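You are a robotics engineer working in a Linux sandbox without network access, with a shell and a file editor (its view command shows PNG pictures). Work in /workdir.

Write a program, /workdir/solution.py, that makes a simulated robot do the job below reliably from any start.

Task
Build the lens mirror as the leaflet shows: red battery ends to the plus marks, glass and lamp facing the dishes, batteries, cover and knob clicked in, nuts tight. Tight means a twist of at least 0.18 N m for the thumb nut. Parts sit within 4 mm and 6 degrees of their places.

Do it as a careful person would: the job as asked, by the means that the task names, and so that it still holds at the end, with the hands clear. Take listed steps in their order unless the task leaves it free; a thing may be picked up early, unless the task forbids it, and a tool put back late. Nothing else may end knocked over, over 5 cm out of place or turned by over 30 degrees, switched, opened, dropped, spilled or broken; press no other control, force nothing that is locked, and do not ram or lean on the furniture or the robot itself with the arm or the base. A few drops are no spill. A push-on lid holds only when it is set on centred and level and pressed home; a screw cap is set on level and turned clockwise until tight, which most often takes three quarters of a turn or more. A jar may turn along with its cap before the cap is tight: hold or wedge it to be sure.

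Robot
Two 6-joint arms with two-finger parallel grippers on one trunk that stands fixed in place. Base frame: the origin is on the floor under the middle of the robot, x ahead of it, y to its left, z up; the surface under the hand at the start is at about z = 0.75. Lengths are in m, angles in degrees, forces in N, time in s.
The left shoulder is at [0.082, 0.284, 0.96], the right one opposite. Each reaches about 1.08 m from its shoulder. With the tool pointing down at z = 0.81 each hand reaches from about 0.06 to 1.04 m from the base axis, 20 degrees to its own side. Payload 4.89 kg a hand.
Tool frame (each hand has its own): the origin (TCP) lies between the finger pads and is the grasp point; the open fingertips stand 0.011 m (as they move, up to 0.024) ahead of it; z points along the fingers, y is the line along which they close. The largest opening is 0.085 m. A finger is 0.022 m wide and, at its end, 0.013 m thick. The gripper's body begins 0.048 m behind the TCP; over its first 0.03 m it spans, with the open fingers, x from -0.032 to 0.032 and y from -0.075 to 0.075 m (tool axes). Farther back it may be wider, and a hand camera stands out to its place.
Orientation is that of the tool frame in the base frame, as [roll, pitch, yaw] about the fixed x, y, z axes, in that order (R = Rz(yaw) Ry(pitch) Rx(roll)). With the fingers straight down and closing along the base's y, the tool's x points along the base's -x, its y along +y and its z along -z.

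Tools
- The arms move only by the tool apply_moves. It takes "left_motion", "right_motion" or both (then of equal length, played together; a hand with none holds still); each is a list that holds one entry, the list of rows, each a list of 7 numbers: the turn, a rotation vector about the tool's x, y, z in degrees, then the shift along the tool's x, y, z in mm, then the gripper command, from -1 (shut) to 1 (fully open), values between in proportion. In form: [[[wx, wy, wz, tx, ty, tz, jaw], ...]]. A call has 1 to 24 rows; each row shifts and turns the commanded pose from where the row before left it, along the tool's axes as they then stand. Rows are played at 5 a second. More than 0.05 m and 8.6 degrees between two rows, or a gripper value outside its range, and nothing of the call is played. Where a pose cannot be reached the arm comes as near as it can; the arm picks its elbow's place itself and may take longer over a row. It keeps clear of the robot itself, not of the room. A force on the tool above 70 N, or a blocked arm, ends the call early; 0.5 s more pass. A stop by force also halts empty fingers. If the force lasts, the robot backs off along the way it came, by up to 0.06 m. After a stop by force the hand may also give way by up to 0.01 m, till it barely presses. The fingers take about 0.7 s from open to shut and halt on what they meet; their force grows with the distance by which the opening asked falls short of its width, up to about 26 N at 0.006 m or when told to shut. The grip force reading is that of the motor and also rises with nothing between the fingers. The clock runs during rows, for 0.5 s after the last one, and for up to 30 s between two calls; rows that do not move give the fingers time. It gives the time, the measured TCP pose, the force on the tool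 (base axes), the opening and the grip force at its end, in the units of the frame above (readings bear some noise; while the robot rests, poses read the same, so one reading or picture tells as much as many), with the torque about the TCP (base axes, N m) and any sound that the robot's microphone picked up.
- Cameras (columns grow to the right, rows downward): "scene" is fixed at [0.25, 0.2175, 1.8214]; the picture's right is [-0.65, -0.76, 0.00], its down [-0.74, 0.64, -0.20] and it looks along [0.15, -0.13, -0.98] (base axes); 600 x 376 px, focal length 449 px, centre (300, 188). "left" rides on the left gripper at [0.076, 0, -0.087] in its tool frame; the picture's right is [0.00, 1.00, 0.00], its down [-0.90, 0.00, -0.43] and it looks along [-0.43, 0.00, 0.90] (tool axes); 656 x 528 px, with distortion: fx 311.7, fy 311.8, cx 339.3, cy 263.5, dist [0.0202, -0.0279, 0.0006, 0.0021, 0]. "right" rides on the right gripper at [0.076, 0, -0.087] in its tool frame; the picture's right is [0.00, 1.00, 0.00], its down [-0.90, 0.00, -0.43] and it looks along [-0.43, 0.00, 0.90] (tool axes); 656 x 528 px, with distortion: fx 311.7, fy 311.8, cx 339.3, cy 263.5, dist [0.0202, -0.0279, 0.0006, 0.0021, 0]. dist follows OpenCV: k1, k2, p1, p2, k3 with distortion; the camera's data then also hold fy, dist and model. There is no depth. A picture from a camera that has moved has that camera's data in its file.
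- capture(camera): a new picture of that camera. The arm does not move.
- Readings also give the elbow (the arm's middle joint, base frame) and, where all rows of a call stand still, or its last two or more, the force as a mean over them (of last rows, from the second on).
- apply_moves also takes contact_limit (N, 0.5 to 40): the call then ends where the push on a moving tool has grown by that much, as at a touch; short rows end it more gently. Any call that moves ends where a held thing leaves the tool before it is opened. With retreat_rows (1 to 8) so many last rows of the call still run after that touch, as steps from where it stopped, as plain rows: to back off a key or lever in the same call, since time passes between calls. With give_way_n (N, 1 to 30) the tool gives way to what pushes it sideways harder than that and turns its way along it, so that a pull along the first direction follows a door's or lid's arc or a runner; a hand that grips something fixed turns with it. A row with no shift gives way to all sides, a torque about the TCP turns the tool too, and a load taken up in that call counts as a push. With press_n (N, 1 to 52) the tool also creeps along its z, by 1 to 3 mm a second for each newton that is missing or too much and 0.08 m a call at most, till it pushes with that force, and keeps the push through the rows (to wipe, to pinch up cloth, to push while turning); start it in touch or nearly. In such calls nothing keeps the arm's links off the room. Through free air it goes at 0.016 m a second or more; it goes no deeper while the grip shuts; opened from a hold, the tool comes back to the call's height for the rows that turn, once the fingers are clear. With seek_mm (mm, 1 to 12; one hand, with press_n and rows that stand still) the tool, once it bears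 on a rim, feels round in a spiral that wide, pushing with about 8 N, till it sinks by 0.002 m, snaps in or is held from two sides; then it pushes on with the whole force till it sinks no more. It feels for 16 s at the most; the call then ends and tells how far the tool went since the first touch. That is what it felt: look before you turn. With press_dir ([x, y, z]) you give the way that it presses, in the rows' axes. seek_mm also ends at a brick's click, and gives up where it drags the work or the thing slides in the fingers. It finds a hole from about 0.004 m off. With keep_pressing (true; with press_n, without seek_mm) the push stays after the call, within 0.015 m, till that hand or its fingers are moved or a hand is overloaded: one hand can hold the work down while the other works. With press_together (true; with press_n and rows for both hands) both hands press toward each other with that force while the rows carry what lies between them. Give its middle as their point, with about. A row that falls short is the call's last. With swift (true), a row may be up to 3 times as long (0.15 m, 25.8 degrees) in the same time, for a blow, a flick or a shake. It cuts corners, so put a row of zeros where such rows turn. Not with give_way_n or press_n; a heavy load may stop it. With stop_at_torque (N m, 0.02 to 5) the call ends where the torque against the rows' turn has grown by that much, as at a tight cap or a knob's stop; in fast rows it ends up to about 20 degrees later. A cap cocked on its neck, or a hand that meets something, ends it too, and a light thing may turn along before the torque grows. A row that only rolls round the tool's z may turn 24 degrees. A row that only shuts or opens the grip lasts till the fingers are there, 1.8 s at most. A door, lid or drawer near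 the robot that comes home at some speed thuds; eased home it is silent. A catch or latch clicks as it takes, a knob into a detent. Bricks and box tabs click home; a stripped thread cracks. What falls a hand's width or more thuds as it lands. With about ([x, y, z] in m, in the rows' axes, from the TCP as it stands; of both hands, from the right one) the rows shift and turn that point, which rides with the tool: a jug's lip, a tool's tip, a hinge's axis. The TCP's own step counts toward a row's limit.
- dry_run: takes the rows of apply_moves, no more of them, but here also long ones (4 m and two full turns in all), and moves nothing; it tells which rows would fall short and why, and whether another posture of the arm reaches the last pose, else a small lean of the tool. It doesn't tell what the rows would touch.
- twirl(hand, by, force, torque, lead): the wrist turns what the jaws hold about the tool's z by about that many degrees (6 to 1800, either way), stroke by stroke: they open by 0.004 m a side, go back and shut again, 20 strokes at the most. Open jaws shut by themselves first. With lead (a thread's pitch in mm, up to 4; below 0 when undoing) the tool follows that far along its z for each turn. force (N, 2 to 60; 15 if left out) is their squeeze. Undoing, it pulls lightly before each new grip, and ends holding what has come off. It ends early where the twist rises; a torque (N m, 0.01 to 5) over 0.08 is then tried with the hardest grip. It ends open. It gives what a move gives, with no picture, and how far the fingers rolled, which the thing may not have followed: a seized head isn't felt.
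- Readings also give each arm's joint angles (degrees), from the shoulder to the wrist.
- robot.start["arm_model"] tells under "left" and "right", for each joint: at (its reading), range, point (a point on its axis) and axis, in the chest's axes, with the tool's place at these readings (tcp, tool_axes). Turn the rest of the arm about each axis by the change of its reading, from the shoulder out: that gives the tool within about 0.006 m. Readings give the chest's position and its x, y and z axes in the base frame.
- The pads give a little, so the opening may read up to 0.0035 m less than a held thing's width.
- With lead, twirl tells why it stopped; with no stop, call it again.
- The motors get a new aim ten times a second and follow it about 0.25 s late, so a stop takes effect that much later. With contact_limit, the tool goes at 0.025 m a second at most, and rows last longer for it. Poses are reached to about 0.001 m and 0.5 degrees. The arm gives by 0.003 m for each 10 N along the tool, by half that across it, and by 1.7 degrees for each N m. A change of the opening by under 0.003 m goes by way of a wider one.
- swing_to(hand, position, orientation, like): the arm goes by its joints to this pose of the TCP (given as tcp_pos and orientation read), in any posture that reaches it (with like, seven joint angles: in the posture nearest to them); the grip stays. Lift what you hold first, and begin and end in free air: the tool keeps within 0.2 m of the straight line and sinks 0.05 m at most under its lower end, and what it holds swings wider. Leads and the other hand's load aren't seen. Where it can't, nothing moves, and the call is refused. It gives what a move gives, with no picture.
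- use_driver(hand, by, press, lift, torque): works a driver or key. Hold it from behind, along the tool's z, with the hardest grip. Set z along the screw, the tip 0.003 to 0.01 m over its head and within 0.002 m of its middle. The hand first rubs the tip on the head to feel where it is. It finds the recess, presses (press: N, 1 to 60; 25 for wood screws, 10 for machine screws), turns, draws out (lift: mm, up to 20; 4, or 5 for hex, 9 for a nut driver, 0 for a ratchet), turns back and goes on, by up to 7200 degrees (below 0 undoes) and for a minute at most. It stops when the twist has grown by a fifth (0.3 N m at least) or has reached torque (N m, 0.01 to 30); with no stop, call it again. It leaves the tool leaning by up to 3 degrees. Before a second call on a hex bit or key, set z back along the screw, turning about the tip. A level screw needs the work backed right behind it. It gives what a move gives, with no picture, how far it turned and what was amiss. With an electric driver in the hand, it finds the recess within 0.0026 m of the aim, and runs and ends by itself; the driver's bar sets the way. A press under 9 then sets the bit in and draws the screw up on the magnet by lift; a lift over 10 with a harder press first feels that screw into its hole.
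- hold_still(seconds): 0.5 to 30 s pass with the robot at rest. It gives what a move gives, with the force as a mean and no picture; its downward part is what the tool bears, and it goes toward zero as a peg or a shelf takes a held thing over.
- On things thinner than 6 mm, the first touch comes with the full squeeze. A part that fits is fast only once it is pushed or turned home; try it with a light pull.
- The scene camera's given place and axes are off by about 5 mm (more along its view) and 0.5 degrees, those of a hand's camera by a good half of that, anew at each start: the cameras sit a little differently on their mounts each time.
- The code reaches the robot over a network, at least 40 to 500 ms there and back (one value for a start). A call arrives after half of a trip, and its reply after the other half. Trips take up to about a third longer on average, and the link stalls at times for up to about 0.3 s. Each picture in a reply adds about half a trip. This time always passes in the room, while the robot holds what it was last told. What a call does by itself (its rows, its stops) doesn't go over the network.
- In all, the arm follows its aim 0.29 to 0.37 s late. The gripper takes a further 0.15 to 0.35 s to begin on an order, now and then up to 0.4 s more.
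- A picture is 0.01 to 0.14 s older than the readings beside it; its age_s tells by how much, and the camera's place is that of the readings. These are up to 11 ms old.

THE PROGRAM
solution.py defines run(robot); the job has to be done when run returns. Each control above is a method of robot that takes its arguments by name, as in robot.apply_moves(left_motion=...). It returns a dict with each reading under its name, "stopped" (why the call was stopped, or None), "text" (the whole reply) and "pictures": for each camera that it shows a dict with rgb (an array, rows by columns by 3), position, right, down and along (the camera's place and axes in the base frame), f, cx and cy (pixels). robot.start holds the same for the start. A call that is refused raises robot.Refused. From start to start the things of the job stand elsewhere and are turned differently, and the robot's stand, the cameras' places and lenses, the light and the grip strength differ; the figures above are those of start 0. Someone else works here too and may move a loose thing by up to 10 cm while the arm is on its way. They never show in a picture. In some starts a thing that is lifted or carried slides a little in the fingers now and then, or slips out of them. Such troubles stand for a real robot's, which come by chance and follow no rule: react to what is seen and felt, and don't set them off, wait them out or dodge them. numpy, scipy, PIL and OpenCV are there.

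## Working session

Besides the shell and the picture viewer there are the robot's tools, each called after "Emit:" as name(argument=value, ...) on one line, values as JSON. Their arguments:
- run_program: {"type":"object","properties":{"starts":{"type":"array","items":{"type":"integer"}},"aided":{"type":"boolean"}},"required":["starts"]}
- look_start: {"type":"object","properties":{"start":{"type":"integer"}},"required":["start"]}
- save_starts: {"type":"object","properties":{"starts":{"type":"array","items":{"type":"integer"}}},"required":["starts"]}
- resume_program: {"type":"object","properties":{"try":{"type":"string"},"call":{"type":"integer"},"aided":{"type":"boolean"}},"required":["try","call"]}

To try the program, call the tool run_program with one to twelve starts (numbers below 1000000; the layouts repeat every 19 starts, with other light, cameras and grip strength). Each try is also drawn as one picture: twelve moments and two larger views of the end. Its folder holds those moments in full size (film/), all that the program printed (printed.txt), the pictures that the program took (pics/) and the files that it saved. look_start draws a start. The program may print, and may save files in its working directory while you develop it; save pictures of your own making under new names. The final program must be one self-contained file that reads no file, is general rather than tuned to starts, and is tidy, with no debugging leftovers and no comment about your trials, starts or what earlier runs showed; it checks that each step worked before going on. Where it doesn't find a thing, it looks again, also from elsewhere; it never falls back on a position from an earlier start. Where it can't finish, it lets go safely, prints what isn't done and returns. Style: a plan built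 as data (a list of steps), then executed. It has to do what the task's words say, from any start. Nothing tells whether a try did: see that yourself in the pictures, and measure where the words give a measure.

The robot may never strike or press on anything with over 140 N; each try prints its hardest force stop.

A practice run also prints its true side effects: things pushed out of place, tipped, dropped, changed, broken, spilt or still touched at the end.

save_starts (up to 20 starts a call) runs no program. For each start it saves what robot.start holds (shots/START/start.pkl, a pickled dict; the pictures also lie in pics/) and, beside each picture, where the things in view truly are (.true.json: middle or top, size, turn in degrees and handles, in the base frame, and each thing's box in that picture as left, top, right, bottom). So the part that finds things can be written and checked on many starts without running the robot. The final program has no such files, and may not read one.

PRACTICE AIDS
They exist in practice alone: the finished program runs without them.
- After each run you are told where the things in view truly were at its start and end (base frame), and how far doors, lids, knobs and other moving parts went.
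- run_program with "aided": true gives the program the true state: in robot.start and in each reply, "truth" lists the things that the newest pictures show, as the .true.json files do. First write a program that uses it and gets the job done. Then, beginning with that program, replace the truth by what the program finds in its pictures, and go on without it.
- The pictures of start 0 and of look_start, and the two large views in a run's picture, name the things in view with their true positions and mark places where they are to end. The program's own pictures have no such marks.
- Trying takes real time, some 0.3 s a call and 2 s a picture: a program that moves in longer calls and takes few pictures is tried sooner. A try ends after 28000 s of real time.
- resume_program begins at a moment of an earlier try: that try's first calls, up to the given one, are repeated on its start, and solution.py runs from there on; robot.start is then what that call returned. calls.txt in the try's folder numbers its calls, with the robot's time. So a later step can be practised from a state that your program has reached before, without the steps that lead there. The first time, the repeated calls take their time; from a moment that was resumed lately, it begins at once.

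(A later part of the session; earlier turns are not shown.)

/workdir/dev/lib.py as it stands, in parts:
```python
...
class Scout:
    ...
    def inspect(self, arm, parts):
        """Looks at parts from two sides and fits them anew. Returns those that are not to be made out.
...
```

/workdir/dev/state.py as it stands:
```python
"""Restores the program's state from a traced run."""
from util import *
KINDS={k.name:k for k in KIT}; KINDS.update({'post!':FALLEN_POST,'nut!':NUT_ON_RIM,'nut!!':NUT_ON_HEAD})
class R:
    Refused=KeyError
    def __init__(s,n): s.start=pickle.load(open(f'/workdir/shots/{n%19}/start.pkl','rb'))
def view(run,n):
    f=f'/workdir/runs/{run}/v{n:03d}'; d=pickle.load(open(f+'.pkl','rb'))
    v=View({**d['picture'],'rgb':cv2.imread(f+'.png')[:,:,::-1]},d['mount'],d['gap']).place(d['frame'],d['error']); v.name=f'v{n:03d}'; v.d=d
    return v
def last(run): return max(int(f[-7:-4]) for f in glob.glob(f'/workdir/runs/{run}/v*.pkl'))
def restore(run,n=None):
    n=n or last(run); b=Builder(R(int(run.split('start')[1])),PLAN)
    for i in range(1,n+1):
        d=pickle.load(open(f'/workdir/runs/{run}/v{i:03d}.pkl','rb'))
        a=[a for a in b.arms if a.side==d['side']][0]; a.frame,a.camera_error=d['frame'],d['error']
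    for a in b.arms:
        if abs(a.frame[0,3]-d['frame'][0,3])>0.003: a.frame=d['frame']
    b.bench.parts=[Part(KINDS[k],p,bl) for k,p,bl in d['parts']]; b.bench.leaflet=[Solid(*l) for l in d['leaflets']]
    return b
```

```bash
cd /workdir; sed -n 400,760p src/g_build.py
```

```text
        return self.let_go(10 * MM)

    def lay_aside(self):
        arm = self.grasp.arm
        for part in self.inspect(arm, [self.put_down()]):
            self.bench.lose(part)

    def stand_up(self):
        """Sets a fallen part down the right way up, and looks how it stands. The fingers tell a post's sides apart."""
        arm, (kind, stance) = self.grasp.arm, self.grasp.part.kind.righted
        roll = turn('z', 90 if kind is POST and arm.gap > 18.9 * MM else 0)
        part = self.put_down(righting=True)
        part.kind, part.pose = kind, part.pose @ inverse(stance) @ roll
        views = self.look_closely(arm, [part], 3)
        self.bench.lose(part)
        self.take_stock(views)

    def recover(self):
        """After trouble: puts down a part that is still held, or notes one that has fallen."""
        if self.grasp and self.grasp.firm():
            try:
                self.lay_aside()
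            except Trouble as trouble:
                print(f'  {trouble}')
        if self.grasp and self.grasp.firm():
            self.grasp.arm.lower(0.25, 3, 3 * MM)
            self.bench.lose(self.let_go())
        if self.grasp:
            grasp, self.grasp = self.grasp, None
            grasp.part.pose = grasp.arm.pose @ inverse(grasp.hold)
            self.bench.lose(grasp.part)
            grasp.arm.set_opening(grasp.let_go)
            grasp.arm.rise(30 * MM)


# ---------------------------------------------------------------------------------------------------------------
# Building
# ---------------------------------------------------------------------------------------------------------------

STUDS = {POST: np.array([[0, 4, 187]]) * MM, BAR: np.array([[0, -76, 0], [0, 76, 0]]) * MM}
DABS = [place(5, 0, 0), np.eye(4)] + [shift(*reach * MM * spin[:2, 0])
                                      for reach, spins in ((1.8, SPINS[::4]), (3.2, SPINS[2::4])) for spin in spins]
NUT_PITCH, NUT_TORQUE, LEAST_NUT_TORQUE, LAST_STROKE = 1.0 * MM, 0.3, 0.2, 60
TRIES = 7


@dataclass(eq=False)
class Step:
    """A step of the leaflet: a part of a kind goes into its seat, in the foot's frame.

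    put: the way in which the held part is put there.
    entry: how high over the seat (mm) the part first meets what guides it.
    push: the force (N) that presses it home; none for a part that only has to be let down.
    clicks: whether it clicks in.
    slack: how high over the seat (mm) it may come to rest in the fingers and still count as in.
    release: how high over the seat (mm) the fingers let go of it.
    on_posts: whether its seat goes with the tops of the posts.
    fasten: what is done to it once the fingers have let go.
    """
    name: str
    kind: Kind
    seat: np.ndarray
    put: Callable
    entry: float
    push: float = 0.0
    clicks: bool = False
    slack: float = 2.0
    release: float = 0.0
    on_posts: bool = False
    fasten: Callable = None

    def met_by(self, part, lift=0.0, most_miss=4.0, most_angle=6.0):
        """Whether a part is near enough (mm, degrees) to this seat, or to a height (mm) over it."""
        kind = self.kind
        axes = [2] if kind.twins is SPINS else [0] if kind.rolls else [0, 2]
        angle = min(max(angle_between(part.pose[:3, axis], (self.seat @ twin)[:3, axis]) for axis in axes)
                    for twin in kind.twins)
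        miss = np.linalg.norm(part.middle() - Part(kind, raised(self.seat, lift * MM)).middle())
        return part.kind is kind and miss < most_miss * MM and angle < most_angle

    def begun_by(self, part):
        """Whether a part that nobody has put there lies in this seat, and at most has to be made fast."""
        return self.met_by(part, 3, 6, 15) if self.fasten else self.met_by(part) and not self.clicks


class Builder(Handler):
    """Carries out the steps of a plan. `placed` holds the part that has been put in for each of them so far."""

    def __init__(self, robot, plan):
        super().__init__(robot)
        self.plan, self.placed, self.done = plan, {}, []
        self.worker = self.arms[0]

    def guides(self):
        """The parts that show where the posts' studs are: the lamp bar once it lies on them, else the posts."""
        bars, posts = ([part for part in self.placed.values() if part.kind is kind] for kind in (BAR, POST))
        return bars or posts

    def seats(self, step, height=0.0):
        """The poses in which a part is right for a step, or a height (mm) over them."""
        seat = step.seat
        if step.on_posts:
            studs = [stud for part in self.guides() for stud in carry(part.pose, STUDS[part.kind])]
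            studs.sort(key=lambda stud: stud[1])
            middle = studs[int(seat[1, 3] > 0)] if step.kind is NUT else np.mean(studs, 0)
            across = studs[1] - studs[0]
            seat = at((*middle[:2], seat[2, 3]), turned(np.arctan2(-across[0], across[1]) * UP) @ seat)
        return [raised(seat, height * MM) @ twin for twin in step.kind.twins]

    # -- Putting the held part in ------------------------------------------------------------------------------

    def lay_on(self, step):
        """For a battery: it is laid on its clips."""
        hover = (step.entry + 3) * MM
        self.hold_over(self.seats(step), hover, step.release * MM)
        self.worker.lower(hover - 4 * MM, 3, 2 * MM)
        self.check_held()

    def push_in(self, step):
        """Lowers the part into its seat and presses it home; where it bears on a rim, it feels for the way in."""
        arm, hover = self.worker, (step.entry + 3) * MM
        seat = self.hold_over(self.seats(step, step.release), hover)

        def home():
            return self.height_over(seat) < step.slack * MM and (not step.clicks or 'snap' in arm.sounds)

        for _ in range(3):
            arm.sounds = ''
            if not arm.lower(9 * MM, 2.5, 1 * MM) and hover > 7 * MM:
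                arm.lower(self.height_over(seat) + 2 * MM, 4, 2 * MM)
            self.check_held()
            if step.push or self.height_over(seat) < hover - 9 * MM:
                arm.press(step.push or 5)
            if step.push and not home():
                arm.press(step.push, seek_mm=3)
            self.check_held()
            if home():
                return self.count_as_in(seat)
            arm.rise(hover + 2 * MM - self.height_over(seat))
            self.line_up(seat, hover)
        raise Trouble(f'the {step.kind.name} does not go in')

    def stand_in(self, step):
        """For a part that has play in its seat: it is set straight once it is in."""
        self.push_in(step)
        upright = step.seat @ self.grasp.hold
        self.worker.go_to(at((*upright[:2, 3], self.worker.pose[2, 3]), upright), rest=2)

    def dab_on(self, step):
        """For a nut, which would drag its stud along if it felt for the way in.

        It is first let down beside its bore, to feel how high the stud's tip is. Then it is let down at the aim,
        and further and further round it, until it sinks below that height.
        """
        arm, hover = self.worker, (step.entry + 3) * MM
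        seat, heights = self.hold_over(self.seats(step, step.release), hover), []
        for dab in DABS:
            arm.settle(dab @ raised(seat, hover) @ self.grasp.hold)
            arm.lower(14 * MM, 2.5, 1 * MM)
            arm.press(step.push)
            self.check_held()
            heights.append(self.height_over(seat))
            if 2.5 * MM < max(heights) - heights[-1] < 7 * MM:
                return self.count_as_in(seat)
            if heights[-1] < -8 * MM:
                break
            hover = max(heights) + 4 * MM
            arm.rise(hover - heights[-1])
        raise Trouble('the nut does not go on its stud')

    # -- Making it fast ----------------------------------------------------------------------------------------

    def reach_over(self, tools, opening):
        """Brings the working hand, or else the other, over the roomiest of some poses. Returns that pose."""
        obstacles = self.bench.obstacles()
        for arm in sorted(self.arms, key=lambda arm: arm is not self.worker):
            options = (([self.bench.burden(arm, raised(tool, 25 * MM), opening, obstacles)], tool) for tool in tools)
            for tool in cheapest_first(options):
                arm.set_opening(opening)
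                if self.travel(arm, raised(tool, 25 * MM), tool):
                    self.worker = arm
                    return tool
        raise Trouble('the fingers have no room')

    def press_in(self, step, part):
        """Presses a battery into its clips with the shut fingers."""
        part.pose = raised(step.seat, 5 * MM)
        top = raised(step.seat, 7 * MM + tip_reach(0.0))
        tool = self.reach_over([top @ turn('z', yaw) @ POINTING_DOWN for yaw in (90, -90)], 0.0)
        arm = self.worker
        arm.sounds = ''
        arm.settle(raised(tool, 18 * MM))
        arm.lower(20 * MM, 6, 2 * MM)
        arm.press(step.push)
        if 'snap' not in arm.sounds:
            arm.press(2 * step.push)
        height = (arm.pose - tool)[2, 3]
        arm.rise(30 * MM)
        if 'snap' not in arm.sounds and height > 1.5 * MM:
            self.take_back(step)
            raise Trouble('the battery did not click in')
        part.pose = step.seat

    def centre_on(self, nut, back=0):
        """Sets the open fingers round a nut, turned back by an angle, where a picture shows it: the posts have play."""
        arm, grip = self.worker, NUT.grips[0]
        found = self.refit(nut, [arm.capture()], (4, 4, 0.3, 1, 1, 0), (10, 6, 3, 2, 1.5))
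        if found.share > 0.4:
            nut.pose = at(found.pose[:3, 3], np.eye(4))
        middle = raised(nut.pose, grip.tips * MM + tip_reach(grip.width * MM))
        tool = middle @ turn('z', heading(arm.pose @ POINTING_DOWN) + back) @ POINTING_DOWN
        arm.go_to(at((*tool[:2, 3], arm.pose[2, 3]), tool))
        if distance(arm.pose, tool) > 5 * MM and arm.feel(tool, 6, 3 * MM) and distance(arm.pose, tool) > 3 * MM:
            arm.rise(30 * MM)
            raise Trouble('the fingers met something on their way to the nut')
        arm.settle(tool)

    def screw_down(self, step, nut):
        """Turns a nut down its stud, and then on with the hardest grip until it is felt to be tight."""
        nut.pose = at(nut.pose[:3, 3], np.eye(4))
        top, opening = raised(nut.pose, tip_reach(NUT.grips[0].width * MM)), (NUT.grips[0].width + 12) * MM
        self.reach_over([top @ spin @ POINTING_DOWN for spin in SPINS], opening)
        arm, twist = self.worker, 0.0
        for _ in range(12):
            self.centre_on(nut)
            rolled, stopped = arm.twirl(720, NUT_PITCH, NUT_TORQUE)
            nut.pose = raised(nut.pose, -min(NUT_PITCH * rolled / 360, (nut.pose - step.seat)[2, 3]))
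            if arm.gap < opening / 2:
                break
            if stopped:
                arm.set_opening(opening)
                cramped = arm.joints_for(arm.pose @ turn('z', LAST_STROKE), arm.joints) is None
                self.centre_on(nut, LAST_STROKE * cramped)
                arm.set_opening(0.0)
                twist = arm.wring(LAST_STROKE, NUT_TORQUE)
                arm.set_opening(opening)
                break
        arm.rise(30 * MM)
        if twist < LEAST_NUT_TORQUE:
            self.check(step)
            raise Trouble('the nut does not get tight')

    # -- Following the plan ------------------------------------------------------------------------------------

    def take_back(self, step):
        """Counts the part of a step as loose again, and as lying nobody knows quite where."""
        self.bench.lose(self.placed.pop(step))

    def check(self, step):
        """Looks whether the part of a step sits right, and where the studs are by now."""
        part = self.placed[step]
        if part in self.inspect(self.worker, [part] + [guide for guide in self.guides() if guide is not part]):
            self.take_back(step)
            raise Trouble(f'the {part.kind.name} is not to be seen in its seat')
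        if not step.met_by(part):
            if not (step.clicks or step.begun_by(part)):
                self.placed.pop(step).built = False
            raise Trouble(f'the {part.kind.name} does not sit right')

    def find_for(self, kind):
        """Finds the loose parts of a kind. One that has slipped into an empty seat counts as put there."""
        steps = [step for step in self.plan if step.kind is kind and step not in self.placed]
        self.bench.seats = {kind: [self.seats(step, 3 if step.fasten else 0)[0] for step in steps]}
        for part, step in itertools.product(self.locate(kind), steps):
            if step.begun_by(part):
                self.placed[step], part.built = part, True

    def carry_out(self, step):
        """One attempt at a step; a part that is in its seat already stays there."""
        if step not in self.placed:
            self.find_for(step.kind)
        if step not in self.placed:
            self.fetch(step.kind, self.seats(step, step.release))
            self.worker = self.grasp.arm
            step.put(self, step)
            self.placed[step] = self.grasp.part
            self.grasp.part.built = True
            self.let_go()
        if step.fasten:
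            step.fasten(self, step, self.placed[step])
        self.check(step)

    def follow_plan(self):
        """Carries out the steps in their order, as far as it can."""
        for step in self.plan:
            for _ in range(TRIES):
                try:
                    self.carry_out(step)
                    break
                except Trouble as trouble:
                    print(f'  {step.name}: {trouble}')
                    self.recover()
                    if isinstance(trouble, Missing):
                        return
            else:
                return
            self.done.append(step)
            print(f'done: {step.name}')

    def review(self):
        """Looks once more at the parts that are not covered. One that is seen out of place no longer counts as done."""
        steps = [step for step in self.done if step.kind not in (BATTERY, POST)]
        unclear = self.inspect(self.worker, [self.placed[step] for step in steps]) if steps else []
        for step in steps:
            if self.placed[step] not in unclear and not step.met_by(self.placed[step]):
                self.done.remove(step)

    def stand_back(self):
        """Puts down whatever is still held, and takes both hands out of the way."""
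        for action in (self.recover, *(functools.partial(self.park, arm) for arm in self.arms)):
            try:
                action()
            except Trouble as trouble:
                print(trouble)


def battery_step(name, y):
    return Step(name, BATTERY, place(35, y, -12.5), Builder.lay_on, 20, push=12, release=18.5, fasten=Builder.press_in)


def nut_step(name, y):
    return Step(name, NUT, place(-4, y, 163.2), Builder.dab_on, 5, push=5, release=6, on_posts=True,
                fasten=Builder.screw_down)


PLAN = [
    battery_step('middle battery', 0),
    battery_step('left battery', 22),
    battery_step('right battery', -22),
    Step('battery cover', COVER, place(35, 0, -2), Builder.push_in, 2.5, push=14, clicks=True, slack=5),
    Step('dimmer knob', KNOB, place(-42, 0, 8.3), Builder.push_in, 9.5, push=14, clicks=True, slack=5),
    Step('blue dish', BLUE_DISH, place(-42, 48, 2.2), Builder.push_in, 6, push=6),
    Step('green dish', GREEN_DISH, place(-42, -48, 2.2), Builder.push_in, 6, push=6),
    Step('right post', POST, place(-4, -72, -20, 180), Builder.stand_in, 20, push=8, slack=12),
    Step('left post', POST, place(-4, 72, -20), Builder.stand_in, 20, push=8, slack=12),
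    Step('mirror', MIRROR, place(-4, 0, 75.3), Builder.stand_in, 78, slack=8, on_posts=True),
    Step('lamp bar', BAR, place(-4, 0, 149.2), Builder.stand_in, 25, on_posts=True),
    nut_step('right nut', -76),
    nut_step('left nut', 76),
]


def run(robot):
    builder = Builder(robot, PLAN)
    try:
        builder.get_bearings()
        builder.follow_plan()
        builder.review()
    except Trouble as trouble:
        print(trouble)
    builder.stand_back()
    left = [step.name for step in PLAN if step not in builder.done]
    print(f'not done: {", ".join(left)}' if left else 'the lens mirror is built')
```

```bash
cd /workdir/dev; ls; cat t_reg.py t_regcmp.py t_stock.py; cat t_bench*.py | head -150
```

```text
audit.py
build.py
calib0.py
drop.py
drop_bat.py
drop_post.py
e1.py
e10.py
e11.py
e12.py
e13.py
e14.py
e15.py
e2.py
e3.py
e4.py
e5.py
e6.py
e7.py
e8.py
e9.py
ed.py
exp1.py
exp2.py
exp3.py
exp4.py
exp5.py
exp6.py
exp7.py
explib.py
explib2.py
fake.py
lib.py
lib_old.py
meas1.py
mont.py
practice.py
practice1.py
resume.py
sets.py
sheet.py
state.py
t_arms.py
t_basin.py
t_bench.py
t_bench2.py
t_bench3.py
t_bevel.py
t_cal.py
t_cal2.py
t_cal3.py
t_cal4.py
t_dims.py
t_dims2.py
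t_dims3.py
t_dis.py
t_drift.py
t_ear.py
t_find.py
t_flat.py
t_foot.py
t_h2.py
t_h3.py
t_hand.py
t_held.py
t_hold.py
t_lay.py
t_margin.py
t_miss.py
t_nutfit.py
t_nutfit2.py
t_nutlog.py
t_nutsurvey.py
t_park.py
t_plan.py
t_rack.py
t_reg.py
t_regcmp.py
t_right.py
t_right2.py
t_rods.py
t_seat.py
t_slides.py
t_stock.py
t_stud.py
t_swing.py
t_swing2.py
t_tri.py
t_why.py
t_why2.py
t_wide.py
t_wide2.py
t_wide3.py
t_wide4.py
t_x.py
t_y.py
t_z.py
tight.py
trace.py
util.py
variants.py
vis0.py
import sys,importlib,glob,pickle,time,cv2,numpy as np
L=importlib.import_module(sys.argv[1])
KINDS={k.name:k for k in L.KIT}; KINDS.update({'post!':L.FALLEN_POST,'nut!':L.NUT_ON_RIM,'nut!!':L.NUT_ON_HEAD})
class R:
    Refused=KeyError
    start=pickle.load(open('/workdir/shots/0/start.pkl','rb'))
out={}
for run in sorted(glob.glob('/workdir/runs/020_start*')+glob.glob('/workdir/runs/018_start*')+glob.glob('/workdir/runs/017_start26')):
    for f in sorted(glob.glob(run+'/v*.pkl')):
        d=pickle.load(open(f,'rb'))
        if not d['held']: continue
        v=L.View({**d['picture'],'rgb':cv2.imread(f[:-3]+'png')[:,:,::-1]},d['mount'],d['gap']).place(d['frame'],d['error'])
        b=L.Builder(R,L.PLAN); b.bench.parts=[L.Part(KINDS[k],p,bl) for k,p,bl in d['parts']]; b.bench.leaflet=[L.Solid(*l) for l in d['leaflets']]
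        part=b.bench.parts[d['held'][0]]; part.pose=v.tool@L.inverse(d['held'][1])
        t=time.time(); r=b.fit_held(part,v); out[f[14:-4]]=(part.kind.name,part.pose,r.pose,r.share,time.time()-t)
pickle.dump(out,open(f'/workdir/tmp/reg_{sys.argv[1]}.pkl','wb'))
from util import *
A=pickle.load(open('../tmp/reg_lib_old.pkl','rb')); B=pickle.load(open('../tmp/reg_lib.pkl','rb'))
print(len(A))
M=[]
for k in A:
    n,p0,a,sa,_=A[k]; _,_,b,sb,t=B[k]
    d,an=distance(a,b)*1e3,apart(a,b)
    if n=='mirror': M.append((*((b-a)[:3,3]*1e3),*Rotation.from_matrix((b@inverse(a))[:3,:3]).as_euler('xyz',degrees=True),sa,sb))
    if d>1.5 or an>2: print(k,n,round(sa,2),round(sb,2),'old',show(at((a-p0)[:3,3],a@inverse(p0))),'new',show(at((b-p0)[:3,3],b@inverse(p0))),round(t,1))
M=np.array(M); print(len(M),np.round(np.median(M,0),2),np.round(np.percentile(M,[10,90],axis=0),2))
from state import *
for s in sys.argv[1:]:
    run='012_start'+s
    n=int([l for l in open(f'/workdir/runs/{run}/trace.txt').read().split('STOCK')[0].split('\n') if 'pic v' in l][-1].split('pic v')[1][:3])
    b=restore(run,n+1); old=b.bench.parts; V=[view(run,i) for i in range(1,n+1)]
    C={}
    for i in range(n+1,last(run)+1):
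        d=pickle.load(open(f'/workdir/runs/{run}/v{i:03d}.pkl','rb')); C.setdefault(d['side'],(d['frame'],d['error']))
    for v in V: v.place(*C[v.d['side']])
    b.bench.parts=[]; t=time.time(); b.take_stock(V)
    print(s,len(old),len(b.bench.parts),round(time.time()-t),[(p.kind.name,round(min([distance(p.pose,o.pose) for o in old if o.kind is p.kind]+[1])*1e3,1)) for p in b.bench.parts if min([distance(p.pose,o.pose) for o in old if o.kind is p.kind]+[1])>0.0006],flush=True)
"""In-hand fit against known offsets. usage: t_bench.py kind variant"""
from state import *
import lib,re
kind=sys.argv[1]; variants=sys.argv[2:]
SKIP={'018_start34','018_start39','020_start51'} if kind=='mirror' else {'018_start42','017_start26','020_start51'}
S=[]
for run in sorted(glob.glob('/workdir/runs/020_start*')+glob.glob('/workdir/runs/018_start*')+glob.glob('/workdir/runs/017_start*')):
    if run[14:] in SKIP: continue
    first={}
    for f in sorted(glob.glob(run+'/v*.pkl')):
        d=pickle.load(open(f,'rb'))
        if d['held'] and d['parts'][d['held'][0]][0]==kind:
            if d['step'] not in first: first[d['step']]=[d['held'][1],0]
            first[d['step']][1]+=1
            if first[d['step']][1]<=(2 if kind=='mirror' else 1): S.append((run[14:],int(f[-7:-4]),first[d['step']][0]))
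V=[(run,n,hold,view(run,n)) for run,n,hold in S]
for var in variants:
    exec(open('variants.py').read())
    for name,dz,sw in (('none',0,0),('z8',8,0),('z20s8',20,8)):
        errs=[];sh=[];t=time.time()
        for i,(run,n,hold,v) in enumerate(V):
            if name!='none' and i%2: continue
            d=v.d; b=Builder(R(0),PLAN)
            b.bench.parts=[Part(KINDS[k],p,bl) for k,p,bl in d['parts']]; b.bench.leaflet=[Solid(*l) for l in d['leaflets']]
            part=b.bench.parts[d['held'][0]]; true=v.tool@inverse(hold)
            tips=v.tool@shift(z=0.016)
            part.pose=raised(tips@turn('y',sw*(1 if i%4 else -1))@inverse(tips)@true,dz*MM)
            f=b.fit_held(part,v); sh.append(f.share)
            e=(f.pose-true)[:3,3]*1e3; errs.append((np.hypot(*e[:2]),abs(e[2]),apart(f.pose,true),run[-2:]+'/%d'%n))
        bad=[f'{k}:{a:.0f},{z:.0f},{an:.0f}' for a,z,an,k in errs if a>4.5 or z>3.5 or an>3.5]
        print(kind,var,name,len(errs),'bad',len(bad),'med',np.round(np.median([e[:3] for e in errs],0),1),'share',np.round(np.percentile(sh,[0,50]),2),round(time.time()-t),'s',' '.join(bad[:8]),flush=True)
"""In-hand fit against known offsets. usage: t_bench.py kind variant"""
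from state import *
import lib,re
kind=sys.argv[1]; variants=sys.argv[2:]
SKIP={'018_start34','018_start39','020_start51'} if kind=='mirror' else {'018_start42','017_start26','020_start51'}
S=[]
for run in sorted(glob.glob('/workdir/runs/020_start*')+glob.glob('/workdir/runs/018_start*')+glob.glob('/workdir/runs/017_start*')):
    if run[14:] in SKIP: continue
    first={}
    for f in sorted(glob.glob(run+'/v*.pkl')):
        d=pickle.load(open(f,'rb'))
        if d['held'] and d['parts'][d['held'][0]][0]==kind:
            if d['step'] not in first: first[d['step']]=[d['held'][1],0]
            first[d['step']][1]+=1
            if first[d['step']][1]<=(2 if kind=='mirror' else 1): S.append((run[14:],int(f[-7:-4]),first[d['step']][0]))
V=[(run,n,hold,view(run,n)) for run,n,hold in S]

var=variants[0]; exec(open('variants.py').read())
LOG=[]
def spy(fits):
    LOG.append(list(fits)); return max(fits,key=lambda f:f.score)
orig=lib.likeliest
out=[]
for name,dz,sw in (('none',0,0),('z5',5,0),('z9',9,0),('z14',14,0),('s5',0,5)):
    for i,(run,n,hold,v) in enumerate(V):
        if name!='none' and i%2: continue
        d=v.d; b=Builder(R(0),PLAN)
        b.bench.parts=[Part(KINDS[k],p,bl) for k,p,bl in d['parts']]; b.bench.leaflet=[Solid(*l) for l in d['leaflets']]
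        part=b.bench.parts[d['held'][0]]; true=v.tool@inverse(hold)
        tips=v.tool@shift(z=0.016)
        part.pose=raised(tips@turn('y',sw*(1 if i%4 else -1))@inverse(tips)@true,dz*MM)
        LOG.clear()
        def spy(fits):
            LOG.append(list(fits)); f=copy.copy(fits[0]); f.matched=f.seen; return f
        lib.likeliest=spy; b.fit_held(part,v)
        out.append((name,run[-2:]+'/%d'%n,true,[(f.pose,f.seen.sum(),f.matched.sum()) for f in LOG[0]]))
pickle.dump(out,open(f'/workdir/tmp/bench_{kind}.pkl','wb'))
from util import *
for kind in ('post','mirror'):
    O=pickle.load(open(f'../tmp/bench_{kind}.pkl','rb'))
    for gain,ratio in ((1e9,0),(10,0.6),(10,0.7),(10,0.8),(10,1),(20,0.8),(20,1),(0,1)):
        line=f'{kind} {gain} {ratio}: '
        for name in ('none','z5','z9','z14','s5'):
            E=[]
            for nm,k,true,F in O:
                if nm!=name: continue
                F=[Fit(p,np.array([s]),np.array([m])) for p,s,m in F]
                first,best=F[0],max(F,key=lambda f:f.score)
                f=best if best.score>first.score+gain and 1-best.share<ratio*(1-first.share) else first
                tip=np.array([0,0,0]) if kind=='post' else np.zeros(3)
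                e=(f.pose-true)[:3,3]*1e3; E.append((np.hypot(*e[:2]),abs(e[2]),apart(f.pose,true)))
            E=np.array(E); line+=f' | {name} lat>2:{(E[:,0]>2).sum()} z>4:{(E[:,1]>4).sum()} ang>3:{(E[:,2]>3).sum()} /{len(E)}'
        print(line)
```

```bash
cd /workdir; cat src/f_bench.py; cat src/e_arm.py
```

```text
# ---------------------------------------------------------------------------------------------------------------
# What stands where, and where the hands have room
# ---------------------------------------------------------------------------------------------------------------

COMFORT = 12 * MM
APPROACH = 45 * MM
NUDGE = 30 * MM
NO_LOAD = np.zeros((0, 3))


@dataclass(eq=False)
class Part:
    kind: Kind
    pose: np.ndarray
    built: bool = False

    def solids(self):
        return self.kind.solids(self.pose)

    def middle(self):
        corners = self.kind.corners(self.pose)
        return (corners.min(0) + corners.max(0)) / 2

    def touches(self, solids, margin):
        points = carry(self.pose, self.kind.skin)
        return len(clearances(points, np.zeros(len(points)), solids, margin)) > 0

    def overlaps(self, other):
        points = carry(self.pose, 0.7 * self.kind.skin + 0.3 * self.kind.skin.mean(0))
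        return any((solid.clearance(points) < 0).any() for solid in other.solids())


@dataclass
class Grasp:
    """How an arm takes a part: `hold` is the tool's pose in the part's frame, `opening` that on the way down."""
    arm: Arm
    part: Part
    grip: Grip
    hold: np.ndarray
    opening: float

    @property
    def let_go(self):
        """The opening that frees the part."""
        return (self.grip.width + 5) * MM

    @property
    def load(self):
        """Points on the held part, in the tool frame."""
        return carry(inverse(self.hold), self.part.kind.skin)

    @property
    def leeway(self):
        """The room to leave under a tall part, which may slide far down before it is out of the fingers."""
        overlap = self.part.kind.corners()[:, 2].max() - carry(self.hold, tip_reach(self.grip.width * MM) * UP)[2]
        return np.clip(overlap - 12 * MM, 0.0, 25 * MM)

    @property
    def low_load(self):
        """The load, slid down by the leeway."""
        return carry(inverse(raised(self.hold, self.leeway)), self.part.kind.skin)

    def firm(self):
        """Whether the shut fingers stand as far apart as they do on the part."""
        return -3.5 * MM < self.arm.gap - self.grip.width * MM < 2.5 * MM


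def cheapest_first(options):
    """Sorts pairs of (costs, option) by the sum of the costs, working these out only as far as it has to.

    An option with an infinite cost is left out.
    """
    heap = [(0.0, index, iter(costs), option) for index, (costs, option) in enumerate(options)]
    while heap:
        total, index, costs, option = heapq.heappop(heap)
        cost = next(costs, None)
        if cost is None:
            yield option
        elif np.isfinite(cost):
            heapq.heappush(heap, (total + cost, index, costs, option))


class Bench:
    """The parts and whatever else is in the way, in the foot's frame.

    astray: for each kind of which a part has been lost from sight, that part as it was last.
    seats: for the kind that is being built in, the seats that are still empty.
    failures: the hands and poses with which a part could not be taken.
    """

    def __init__(self):
        self.parts, self.leaflet, self.failures = [], [], []
        self.astray, self.seats = {}, {}

    def loose(self, kind):
        return [part for part in self.parts if part.kind.proper is kind and not part.built]

    def lose(self, part):
        self.parts.remove(part)
        self.astray[part.kind.proper] = part

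    def places(self, kind, but=None):
        """The empty racks of a kind; if such a part is astray, also where it stood and the empty seats near there."""
        places, lost = list(kind.racks), self.astray.get(kind)
        if lost:
            places += [seat for seat in self.seats.get(kind, ()) if np.linalg.norm((seat - lost.pose)[:2, 3]) < 60 * MM]
            places += [lost.pose] if lost.kind.racks else []
        taken = [part.pose for part in self.parts if part.kind is kind and part is not but]
        return [pose for pose in places if all(distance(pose, other) > 10 * MM for other in taken)]

    def blockers(self, but=None):
        """What may hide a part from a camera, the foot aside."""
        others = [solid for part in self.parts if part is not but for solid in part.solids()]
        return BOARD_FITTINGS + self.leaflet + others

    def obstacles(self, but=None):
        """All that a hand has to keep clear of, with the places where a part that is astray may stand.

        Beside the parts stand other people's things, which it stays above.
        """
        maybe = [solid for kind in self.astray for pose in self.places(kind) for solid in kind.solids(pose)]
        sides = []
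        for side in (1, -1):
            edge = max([445] + [side * part.middle()[1] / MM + 70 for part in self.parts])
            sides += [box(-250, 400, side * (edge - 25), side * 900, -40, -22),
                      box(-250, 400, side * edge, side * 900, -40, 100)]
        return self.blockers(but) + FOOT_SOLIDS + [TABLE, BOARD, KNOB_SHAFT] + maybe + sides

    @staticmethod
    def gaps(arm, tool, joints, opening, obstacles, load=NO_LOAD):
        """How near the hand, its load (points in the tool frame) and the forearm come to the obstacles."""
        points, radii = hand_balls(round(opening, 3))
        forearm = carry(arm.frame, arm.links.forearm(joints))
        points, radii = carry(tool, np.r_[points, load]), np.r_[radii, np.zeros(len(load))]
        return np.r_[clearances(points, radii, obstacles, COMFORT),
                     clearances(forearm, np.full(len(forearm), LINK_RADIUS), obstacles, COMFORT)]

    def burden(self, arm, tool, opening, obstacles, load=NO_LOAD):
        """How cramped, far out or far round a pose is for an arm; infinite if it is out of reach or has no room."""
        joints = arm.joints_for(tool)
        gaps = self.gaps(arm, tool, joints, opening, obstacles, load) if joints is not None else np.zeros(1)
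        if (gaps < 1 * MM).any():
            return np.inf
        failures = sum(side == arm.side and distance(tool, failed) < 0.06 and apart(tool, failed) < 25
                       for side, failed in self.failures)
        stretch = max((60 - joints[2]) / 25, (joints[2] - 145) / 15, 0) ** 2
        return (4 * (1 - gaps / COMFORT) ** 3).sum() + stretch + abs(joints[-1] - arm.joints[-1]) / 400 + 3 * failures

    def grasps(self, arms, parts, seats=()):
        """The ways to take one of some parts, the best first: such that it can be set into one of the seats, if any."""
        obstacles = {part: self.obstacles(part) for part in parts}
        known = {}

        def burden(grasp, tool, opening):
            key = grasp.arm, grasp.part, opening, (np.round(tool, 4) + 0.0).tobytes()
            if key not in known:
                known[key] = self.burden(grasp.arm, tool, opening, obstacles[grasp.part])
            return known[key]

        def costs(grasp, awkwardness):
            yield awkwardness + max(-5 * grasp.arm.outward * grasp.part.middle()[1], 0.0)
            for height, weight in ((0.0, 1.0), (APPROACH / 2, 0.1), (APPROACH, 0.1)):
                yield weight * burden(grasp, grasp.part.pose @ raised(grasp.hold, height), grasp.opening)
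            if seats:
                yield min(burden(grasp, seat @ grasp.hold, grasp.let_go) for seat in seats)

        options = [(Grasp(arm, part, grip, hold, (grip.width + spare) * MM), awkwardness + narrowness)
                   for part in parts for grip, hold, awkwardness in holds(part.kind) if grip.builds or not seats
                   for arm in arms for spare, narrowness in ((12, 0.0), (6, 1.0))]
        return cheapest_first((costs(*option), option[0]) for option in options)

    def good_seats(self, grasp, seats, release=0.0):
        """Those of some seats over which the fingers can let go of the held part, the best first."""
        obstacles = self.obstacles(grasp.part)
        burdens = [self.burden(grasp.arm, raised(seat, release) @ grasp.hold, grasp.let_go, obstacles)
                   for seat in seats]
        return cheapest_first(([burden], seat) for burden, seat in zip(burdens, seats))

    def room(self, part, pose):
        """How much room a part at a pose and the hand over it would have; it counts less far from the middle."""
        points = np.r_[carry(pose, part.kind.skin[::3]), [pose[:3, 3] + 0.09 * UP]]
        gaps = clearances(points, np.r_[np.zeros(len(points) - 1), 0.06], self.blockers(part) + FOOT_SOLIDS, 0.03)
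        return gaps.min(initial=0.03) - 0.05 * abs(pose[0, 3])

    def free_spots(self, part, righting=False):
        """The poses in which a part can be set down, as it lies or righted: in a rack, or where there is most room.

        A fallen post does not go into a rack, as nobody knows yet on which side its groove is.
        """
        kind, stance = part.kind.righted if righting else (part.kind, np.eye(4))
        spins = SPINS[::3] if kind.proper.twins is SPINS else EITHER_WAY
        if part.kind.racks:
            return [rack @ spin for rack in self.places(kind, but=part) for spin in spins]
        spots = [place(x, y, 0, yaw) @ raised(stance, BOARD_TOP - kind.corners()[:, 2].min())
                 for x in range(-80, 101, 20) for y in range(-280, 281, 20) for yaw in (0, 90)]
        others = self.blockers(part) + FOOT_SOLIDS
        spots = [spot for spot in spots if (ground(part.kind.corners(spot)) == BOARD_TOP).all()
                 and distance(spot, part.pose) > 30 * MM and not Part(part.kind, spot).touches(others, 4 * MM)]
        spots.sort(key=lambda spot: 0.04 * distance(spot, part.pose) - self.room(part, spot))
        return [at(spot[:3, 3], spin @ spot) for spot in spots[:30:3] for spin in spins]

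    def handy_spots(self, arms, part):
        """The free spots for a held part; for one that has fallen over, those from which it could then be righted."""
        spots = self.free_spots(part)
        if not part.kind.righted:
            return spots
        aims, rest = self.free_spots(part, righting=True)[::3], copy.copy(self)
        rest.parts = [other for other in self.parts if other is not part]
        handy = (spot for spot in spots if any(rest.grasps(arms, [Part(part.kind, spot)], aims)))
        return list(itertools.islice(handy, 10)) or spots

    def pushes(self, part):
        """The ways to push a part just under its top: (the fingertips' place behind it, x ahead; how little it helps).

        A long part that is pushed off its middle swings about its other end. One that stands on edge falls over.
        """
        skin = carry(part.pose, part.kind.skin)
        for way, share, depth in itertools.product(SPINS[::2], (0, 0.3, -0.3), (6 * MM, 3 * MM)):
            local = carry(inverse(way), skin)
            side = share * np.ptp(local[:, 1])
            ahead = local[np.abs(local[:, 1] - local[:, 1].mean() - side) < 15 * MM]
            height = ahead[:, 2].max() - depth
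            tips = way @ shift(ahead[ahead[:, 2] > height, 0].min() - 17 * MM, local[:, 1].mean() + side, height)
            pivot = tips @ shift(y=-2 * side)
            move = turned(-UP * NUDGE / (2 * side)) if abs(side) > 25 * MM else shift(NUDGE)
            after = pivot @ move @ inverse(pivot) @ part.pose
            jams = Part(part.kind, after).touches(self.blockers(part) + FOOT_SOLIDS, -4 * MM)
            topples = abs(way[:3, 0] @ part.pose[:3, 2])
            yield tips, 15 + 5 * jams + abs(share) - 200 * depth - 150 * self.room(part, after) - 6 * topples

    def nudges(self, arms, part):
        """The ways to push a part to where it has more room, the best first: (arm, first pose, last pose)."""
        obstacles, options = self.obstacles(part), []

        def costs(arm, tools, cost):
            yield cost - 2 * arm.outward * part.middle()[1]
            yield from (self.burden(arm, tool, 0.0, obstacles) for tool in tools)

        for (tips, cost), spin, lean, arm in itertools.product(self.pushes(part), SPINS[::6], (0, 30, -30), arms):
            tool = spin @ turn('y', lean) @ POINTING_DOWN @ shift(np.sign(lean) * 11 * MM, 0, -tip_reach(0.0))
            tools = tips @ tool, tips @ shift(NUDGE) @ tool
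            options.append((costs(arm, tools, cost + abs(lean) / 30), (arm, *tools)))
        return cheapest_first(options)

    def hoists(self, grasp, goal):
        """The poses near a high goal in which the held part is still low over the bench, the best first."""
        obstacles, load = self.obstacles(grasp.part), grasp.low_load
        low = raised(goal, 13 * MM - carry(goal, load)[:, 2].min())

        def costs(tool):
            yield 20 * distance(tool, low) + 3 * distance(tool, grasp.arm.pose) + 10 * max(low[0, 3] - tool[0, 3], 0)
            yield 5 * self.burden(grasp.arm, tool, grasp.grip.width * MM, obstacles, load)

        tools = [shift(*reach * spin[:2, 0]) @ low for reach in np.arange(0.06, 0.2, 0.02) for spin in SPINS[::2]]
        return cheapest_first((costs(tool), tool) for tool in tools)

    def routes(self, arm, goal, grasp=None):
        """The clear ways to a goal (up, across and down) as the poses of their rows, the lowest first.

        A held part is carried round tall things where it can be, so that it would not fall far.
        """
        start = arm.pose
        obstacles = self.obstacles(grasp and grasp.part)
        load, low_load = (grasp.load, grasp.low_load) if grasp else (NO_LOAD, NO_LOAD)
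        gap = grasp.grip.width * MM if grasp else arm.opening

        def passes(tools, joints, held, margin):
            """The joint angles at the last of some poses; None if one of them is out of reach or cramped."""
            for tool in tools:
                joints = arm.joints_for(tool, joints)
                if joints is None or (self.gaps(arm, tool, joints, gap, obstacles, held) < margin).any():
                    return None
            return joints

        lowest = np.r_[low_load, [[0, 0, tip_reach(gap)]]]
        hanging = max(-carry(at(0.0, tool), lowest)[:, 2].min() for tool in (start, goal))
        floor = max(min(start[2, 3], goal[2, 3]), hanging + (12 if grasp else 35) * MM)
        turning = heading(goal @ inverse(start))
        tilt = apart(turn('z', turning) @ start, goal)
        aside = np.cross(UP, unit((goal - start)[:3, 3] * (1, 1, 0)))
        bends = [width * MM * aside for width in ((0, 50, -50, 100, -100, 150, -150) if grasp else (0,))]
        for height in floor + np.arange(0, 0.36, 0.02):
            first, last = (raised(tool, max(height - tool[2, 3], 0.0)) for tool in (start, goal))
            for spin, bend in itertools.product((turning, turning - np.copysign(360, turning)), bends):
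                count = int(max((distance(first, last) + np.linalg.norm(bend)) / (15 * MM), (abs(spin) + tilt) / 8)) + 2
                joints = passes(sweep(first, last, np.linspace(0, 1, count), spin, bend), arm.joints, low_load, 9 * MM)
                down = sweep(last, goal, np.linspace(0, 1, int(distance(last, goal) / (20 * MM)) + 1, endpoint=False))
                if joints is not None and passes(down, joints, load, 0.0) is not None:
                    yield eased(start, first) + eased(first, last, spin, bend) + eased(last, goal)
                    break

    def viewpoints(self, arm, points, others, avoid):
        """The poses from which an arm's camera sees some points past others from a new side, the best first."""
        obstacles = self.obstacles()
        middle = (points.min(0) + points.max(0)) / 2
        near = 0.17 + 0.7 * np.linalg.norm(np.ptp(points, axis=0))

        def costs(camera, awkwardness):
            angles = [angle_between(camera[:3, 2], view.pose[:3, 2]) for view in avoid]
            yield awkwardness + 5 * sum(max(0.0, 1 - angle / 35) for angle in angles)
            yield 5 * np.any([solid.hides(camera[:3, 3], points) for solid in others + [TABLE]], 0).mean()
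            yield 5 * self.burden(arm, raised(camera @ inverse(arm.mount), -10 * MM), WIDEST, obstacles)

        options = []
        for yaw, pitch, extra in itertools.product(range(0, 360, 30), (0, 20), (0.0, 0.06, 0.12)):
            camera = turn('z', yaw) @ turn('y', pitch) @ POINTING_DOWN @ arm.mount
            camera = at(middle - (near + extra) * camera[:3, 2], camera)
            options.append((costs(camera, 8 * extra + pitch / 60), camera @ inverse(arm.mount)))
        return cheapest_first(options)


# ---------------------------------------------------------------------------------------------------------------
# The arms
# ---------------------------------------------------------------------------------------------------------------

MOST_ROWS = 24


class Trouble(Exception):
    """Something did not go as it should; the step has to be begun anew."""


class Missing(Trouble):
    """A part is nowhere to be found."""


class OutOfReach(Trouble):
    """An arm could not follow its rows."""


def eased(start, goal, spin=None, bend=0.0):
    """The rows' poses for a move through free air (see sweep) that eases in and out."""
    spin = heading(goal @ inverse(start)) if spin is None else spin
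    way = np.hypot(distance(start, goal), 4 * np.linalg.norm(bend))
    length = max(way / (45 * MM), (abs(spin) + apart(turn('z', spin) @ start, goal)) / 8)
    count = int(np.ceil(length - 0.002)) + (2 if length > 0.25 else 0)
    paces = np.minimum(np.minimum(np.arange(count) + 1, count - np.arange(count)), 3)
    return sweep(start, goal, np.cumsum(paces) / paces.sum(), spin, bend)


class Links:
    """An arm's chain of joints, from the robot's own model of it. Poses are in the base frame."""

    def __init__(self, start, side):
        model = start['arm_model'][side]
        self.live = np.ptp(model['range'], axis=1) > 0
        self.rest, self.limits, self.points, self.axes = (np.array(model[key], float)[self.live]
                                                          for key in ('at', 'range', 'point', 'axis'))
        self.chest = with_axes(start['chest position'], start['chest axes'])
        self.tool = with_axes(model['tcp'], model['tool_axes'])

    def chain(self, joints):
        """The tool's pose, and each joint's point and axis."""
        pose, points, axes = self.chest, [], []
        for point, axis, angle in zip(self.points, self.axes, np.radians(joints - self.rest)):
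            points.append(carry(pose, point))
            axes.append(pose[:3, :3] @ axis)
            spin = turned(axis * angle)
            pose = pose @ at(point - spin[:3, :3] @ point, spin)
        return pose @ self.tool, np.array(points), np.array(axes)

    def solve(self, goal, joints, anyhow=True):
        """The joint angles for a pose, near the given ones; None where it is out of reach.

        anyhow: whether it is a goal that the arm may get to by any way. A goal keeps further from the joints' ends
        than a pose on the way, so that there is always a way back from it.
        """
        low, high = (self.limits + np.array([1, -1]) * (5 if anyhow else 3)).T
        for _ in range(16):
            tool, points, axes = self.chain(joints)
            error = np.r_[(goal - tool)[:3, 3], turn_vector(goal @ inverse(tool))]
            if np.abs(error).max() < 2 * MM:
                if anyhow:
                    joints = np.r_[joints[:-1], (joints[-1] + 180) % 360 - 180]
                return joints if ((joints > low) & (joints < high)).all() else None
            slopes = np.c_[np.cross(axes, tool[:3, 3] - points), axes]
            step = np.degrees(np.linalg.solve(slopes @ slopes.T + 1e-4 * np.eye(6), slopes @ error))
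            joints = joints + step / max(1.0, np.abs(step[:-1]).max() / 25)
        return None

    def forearm(self, joints):
        """Points along the forearm and the wrist."""
        tool, points, _ = self.chain(joints)
        line = np.vstack([points[2:5], carry(tool, np.array([0, 0, -0.24]))])
        return np.vstack([np.linspace(a, b, 5) for a, b in zip(line, line[1:])])


class Arm:
    """An arm with its hand and camera. Its poses are in the foot's frame, as far as that is known."""

    def __init__(self, robot, side):
        self.robot, self.side = robot, side
        self.outward = 1 if side == 'left' else -1
        self.links = Links(robot.start, side)
        self.frame, self.camera_error = np.eye(4), np.eye(4)
        self.offset, self.shots = np.zeros(3), []
        self.sounds = ''
        self.read(robot.start)
        self.opening = WIDEST
        self.mount = inverse(self.pose) @ camera_pose(robot.start['pictures'][side])

    @property
    def pose(self):
        return self.frame @ self.reading

    @property
    def home(self):
        """Where the hand waits, out of the other one's way."""
        return self.frame @ shift(0.42, 0.56 * self.outward, 1.1) @ POINTING_DOWN

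    def read(self, reply):
        angles = Rotation.from_euler('xyz', reply[f'{self.side}_orientation'], degrees=True)
        self.reading = at(reply[f'{self.side}_tcp_pos'] + self.offset, turned(angles.as_rotvec()))
        self.joints = np.array(reply[f'{self.side}_joint angles'], float)[self.links.live]
        self.gap, self.torque = reply[f'{self.side}_finger_gap'], np.array(reply[f'{self.side}_ft_torque'])
        self.sounds += ''.join(line for line in reply['text'].splitlines() if line.startswith('heard'))
        return reply

    def joints_for(self, pose, joints=None):
        """The joint angles for a pose: on the way from the given ones, or else by any way."""
        return self.links.solve(inverse(self.frame) @ pose, self.joints if joints is None else joints, joints is None)

    def ask(self, control, **arguments):
        try:
            return getattr(self.robot, control)(**arguments)
        except self.robot.Refused as refusal:
            raise Trouble(f'{control} was refused: {refusal}') from refusal

    def capture(self):
        view = View(self.ask('capture', camera=self.side)['pictures'][self.side], self.mount, self.gap)
        self.shots.append((self.reading, view.tool))
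        return view.place(self.frame, self.camera_error)

    def align(self):
        """Makes the pose readings agree with the camera's places, by an offset of the readings and one of the mount."""
        slopes = np.vstack([np.c_[reading[:3, :3], np.eye(3)] for reading, _ in self.shots] + [0.1 * np.eye(6)])
        misses = np.concatenate([(tool - reading)[:3, 3] for reading, tool in self.shots] + [np.zeros(6)])
        on_tool, self.offset = np.linalg.lstsq(slopes, misses, rcond=None)[0].reshape(2, 3)
        self.mount, self.reading = shift(*on_tool) @ self.mount, shift(*self.offset) @ self.reading

    def motion(self, start, poses):
        """The argument that takes the tool from a start through some poses, a row for each."""
        jaw = float(np.clip(2 * self.opening / WIDEST - 1, -1, 1))
        changes = [inverse(a) @ b for a, b in zip([start] + poses, poses)]
        rows = [[*np.degrees(turn_vector(change)).tolist(), *(change[:3, 3] / MM).tolist(), jaw] for change in changes]
        return {f'{self.side}_motion': [rows]}

    def can_follow(self, poses):
        """Asks the robot whether the tool could go through some poses."""
        picks = np.unique(np.linspace(0, len(poses) - 1, MOST_ROWS).round().astype(int))
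        reply = self.ask('dry_run', **self.motion(self.pose, [poses[pick] for pick in picks]))
        return 'fall short' not in reply['text']

    def play(self, poses, **options):
        """Takes the tool through some poses. Returns why it was stopped or fell short, or None."""
        start = self.pose
        for first in range(0, len(poses), MOST_ROWS):
            batch = poses[first:first + MOST_ROWS]
            reply = self.read(self.ask('apply_moves', **self.motion(start, batch), **options))
            if 'out of reach' in reply['text']:
                raise OutOfReach(f'the {self.side} hand did not reach its aim')
            if reply['stopped']:
                return reply['stopped']
            start = batch[-1]
        return None

    def glide(self, poses, rest=0):
        """Goes through free air, and then rests for some rows."""
        stopped = self.play(poses + (poses[-1:] or [self.pose]) * rest)
        if stopped:
            raise Trouble(f'the {self.side} hand was stopped on its way ({stopped})')

    def go_to(self, goal, rest=0):
        self.glide(eased(self.pose, goal), rest)

    def settle(self, goal):
        """Goes to a goal close by, and corrects until it stands there well."""
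        self.go_to(goal, rest=2)
        for _ in range(3):
            if distance(self.pose, goal) < 0.4 * MM and apart(self.pose, goal) < 0.3:
                break
            self.glide(sweep(self.pose, goal, [0.65]), rest=2)

    def feel(self, goal, force, pace):
        """Goes straight towards a goal, by `pace` a row. Returns whether a touch, or the arm's reach, stopped it."""
        count = int(np.ceil(max(distance(self.pose, goal) / pace, apart(self.pose, goal) / 3))) + 1
        with contextlib.suppress(OutOfReach):
            return bool(self.play(sweep(self.pose, goal, np.arange(1, count + 1) / count), contact_limit=force))
        return True

    def lower(self, depth, force, pace):
        return self.feel(raised(self.pose, -depth), force, pace)

    def press(self, force, **options):
        """Pushes straight down with a force."""
        self.play([self.pose] * 6, press_n=force, press_dir=(-self.pose[2, :3]).tolist(), **options)

    def rise(self, height):
        """Goes straight up. Returns whether something held it back."""
        return self.feel(raised(self.pose, height), 12, 5 * MM)

    def twirl(self, degrees, pitch, torque):
        """Turns a nut clockwise, stroke by stroke. Returns how far the fingers rolled, and why they stopped."""
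        reply = self.read(self.ask('twirl', hand=self.side, by=degrees, lead=pitch / MM, torque=torque))
        self.opening = self.gap
        return reply['fingers rolled'], reply['stopped']

    def wring(self, degrees, torque):
        """Turns the hand clockwise, a little at a time, until it feels a twist. Returns the greatest twist it felt."""
        readings, most = [0.0], 0.0
        for _ in range(degrees // 3):
            self.glide([self.pose @ turn('z', 3)], rest=2)
            readings.append(self.torque[2])
            most = max(most, np.mean(readings[-2:]))
            if most >= torque:
                break
        return most

    def set_opening(self, opening):
        if opening != self.opening:
            self.opening = opening
            self.play([self.pose])
```

```bash
cd /workdir/dev; cat variants.py; cat state.py; cp -r ../src ../backup/src_021pre; python - <<'E'
from ed import *
import inspect
print(inspect.getsource(sub))
E
ls ../runs | tr '\n' ' '
```

```text
if kind=='mirror':
    MIRROR.body[1:]=[(s,var.split('-')[0]) for s,_ in MIRROR.body[1:]]
else:
    POST.body[1]=(POST.body[1][0],None if var.split('-')[0]=='none' else var.split('-')[0])
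"""Restores the program's state from a traced run."""
from util import *
KINDS={k.name:k for k in KIT}; KINDS.update({'post!':FALLEN_POST,'nut!':NUT_ON_RIM,'nut!!':NUT_ON_HEAD})
class R:
    Refused=KeyError
    def __init__(s,n): s.start=pickle.load(open(f'/workdir/shots/{n%19}/start.pkl','rb'))
def view(run,n):
    f=f'/workdir/runs/{run}/v{n:03d}'; d=pickle.load(open(f+'.pkl','rb'))
    v=View({**d['picture'],'rgb':cv2.imread(f+'.png')[:,:,::-1]},d['mount'],d['gap']).place(d['frame'],d['error']); v.name=f'v{n:03d}'; v.d=d
    return v
def last(run): return max(int(f[-7:-4]) for f in glob.glob(f'/workdir/runs/{run}/v*.pkl'))
def restore(run,n=None):
    n=n or last(run); b=Builder(R(int(run.split('start')[1])),PLAN)
    for i in range(1,n+1):
        d=pickle.load(open(f'/workdir/runs/{run}/v{i:03d}.pkl','rb'))
        a=[a for a in b.arms if a.side==d['side']][0]; a.frame,a.camera_error=d['frame'],d['error']
    for a in b.arms:
        if abs(a.frame[0,3]-d['frame'][0,3])>0.003: a.frame=d['frame']
    b.bench.parts=[Part(KINDS[k],p,bl) for k,p,bl in d['parts']]; b.bench.leaflet=[Solid(*l) for l in d['leaflets']]
    return b
def sub(f,a,b,n=1):
    p='/workdir/src/'+f; s=open(p).read(); assert s.count(a)>=1,(f,a); open(p,'w').write(s.replace(a,b) if n==0 else s.replace(a,b,n))

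002_start1 003_start0 004_start0 005_start0 006_start0 007_start1 007_start12 007_start4 007_start6 008_start0 008_start1 008_start2 008_start3 009_start0 010_start0 011_start10 011_start11 011_start12 011_start14 011_start17 011_start18 011_start4 011_start5 011_start6 011_start7 011_start8 011_start9 012_start1 012_start10 012_start12 012_start13 012_start14 012_start18 012_start2 012_start3 012_start4 012_start5 012_start6 012_start9 013_start0 013_start1 013_start11 013_start15 013_start16 013_start17 013_start2 013_start5 013_start7 013_start8 014_start0 014_start1 014_start11 014_start15 014_start16 014_start3 014_start7 014_start8 015_start10 015_start12 015_start2 015_start4 015_start6 015_start9 016_start10 016_start12 016_start2 016_start6 017_start19 017_start20 017_start21 017_start22 017_start23 017_start24 017_start25 017_start26 017_start27 017_start28 017_start29 017_start30 018_start31 018_start32 018_start33 018_start34 018_start35 018_start36 018_start37 018_start38 018_start39 018_start40 018_start41 018_start42 019_start33 020_start43 020_start44 020_start45 020_start46 020_start47 020_start48 020_start49 020_start50 020_start51 020_start52 020_start53 020_start54 
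```

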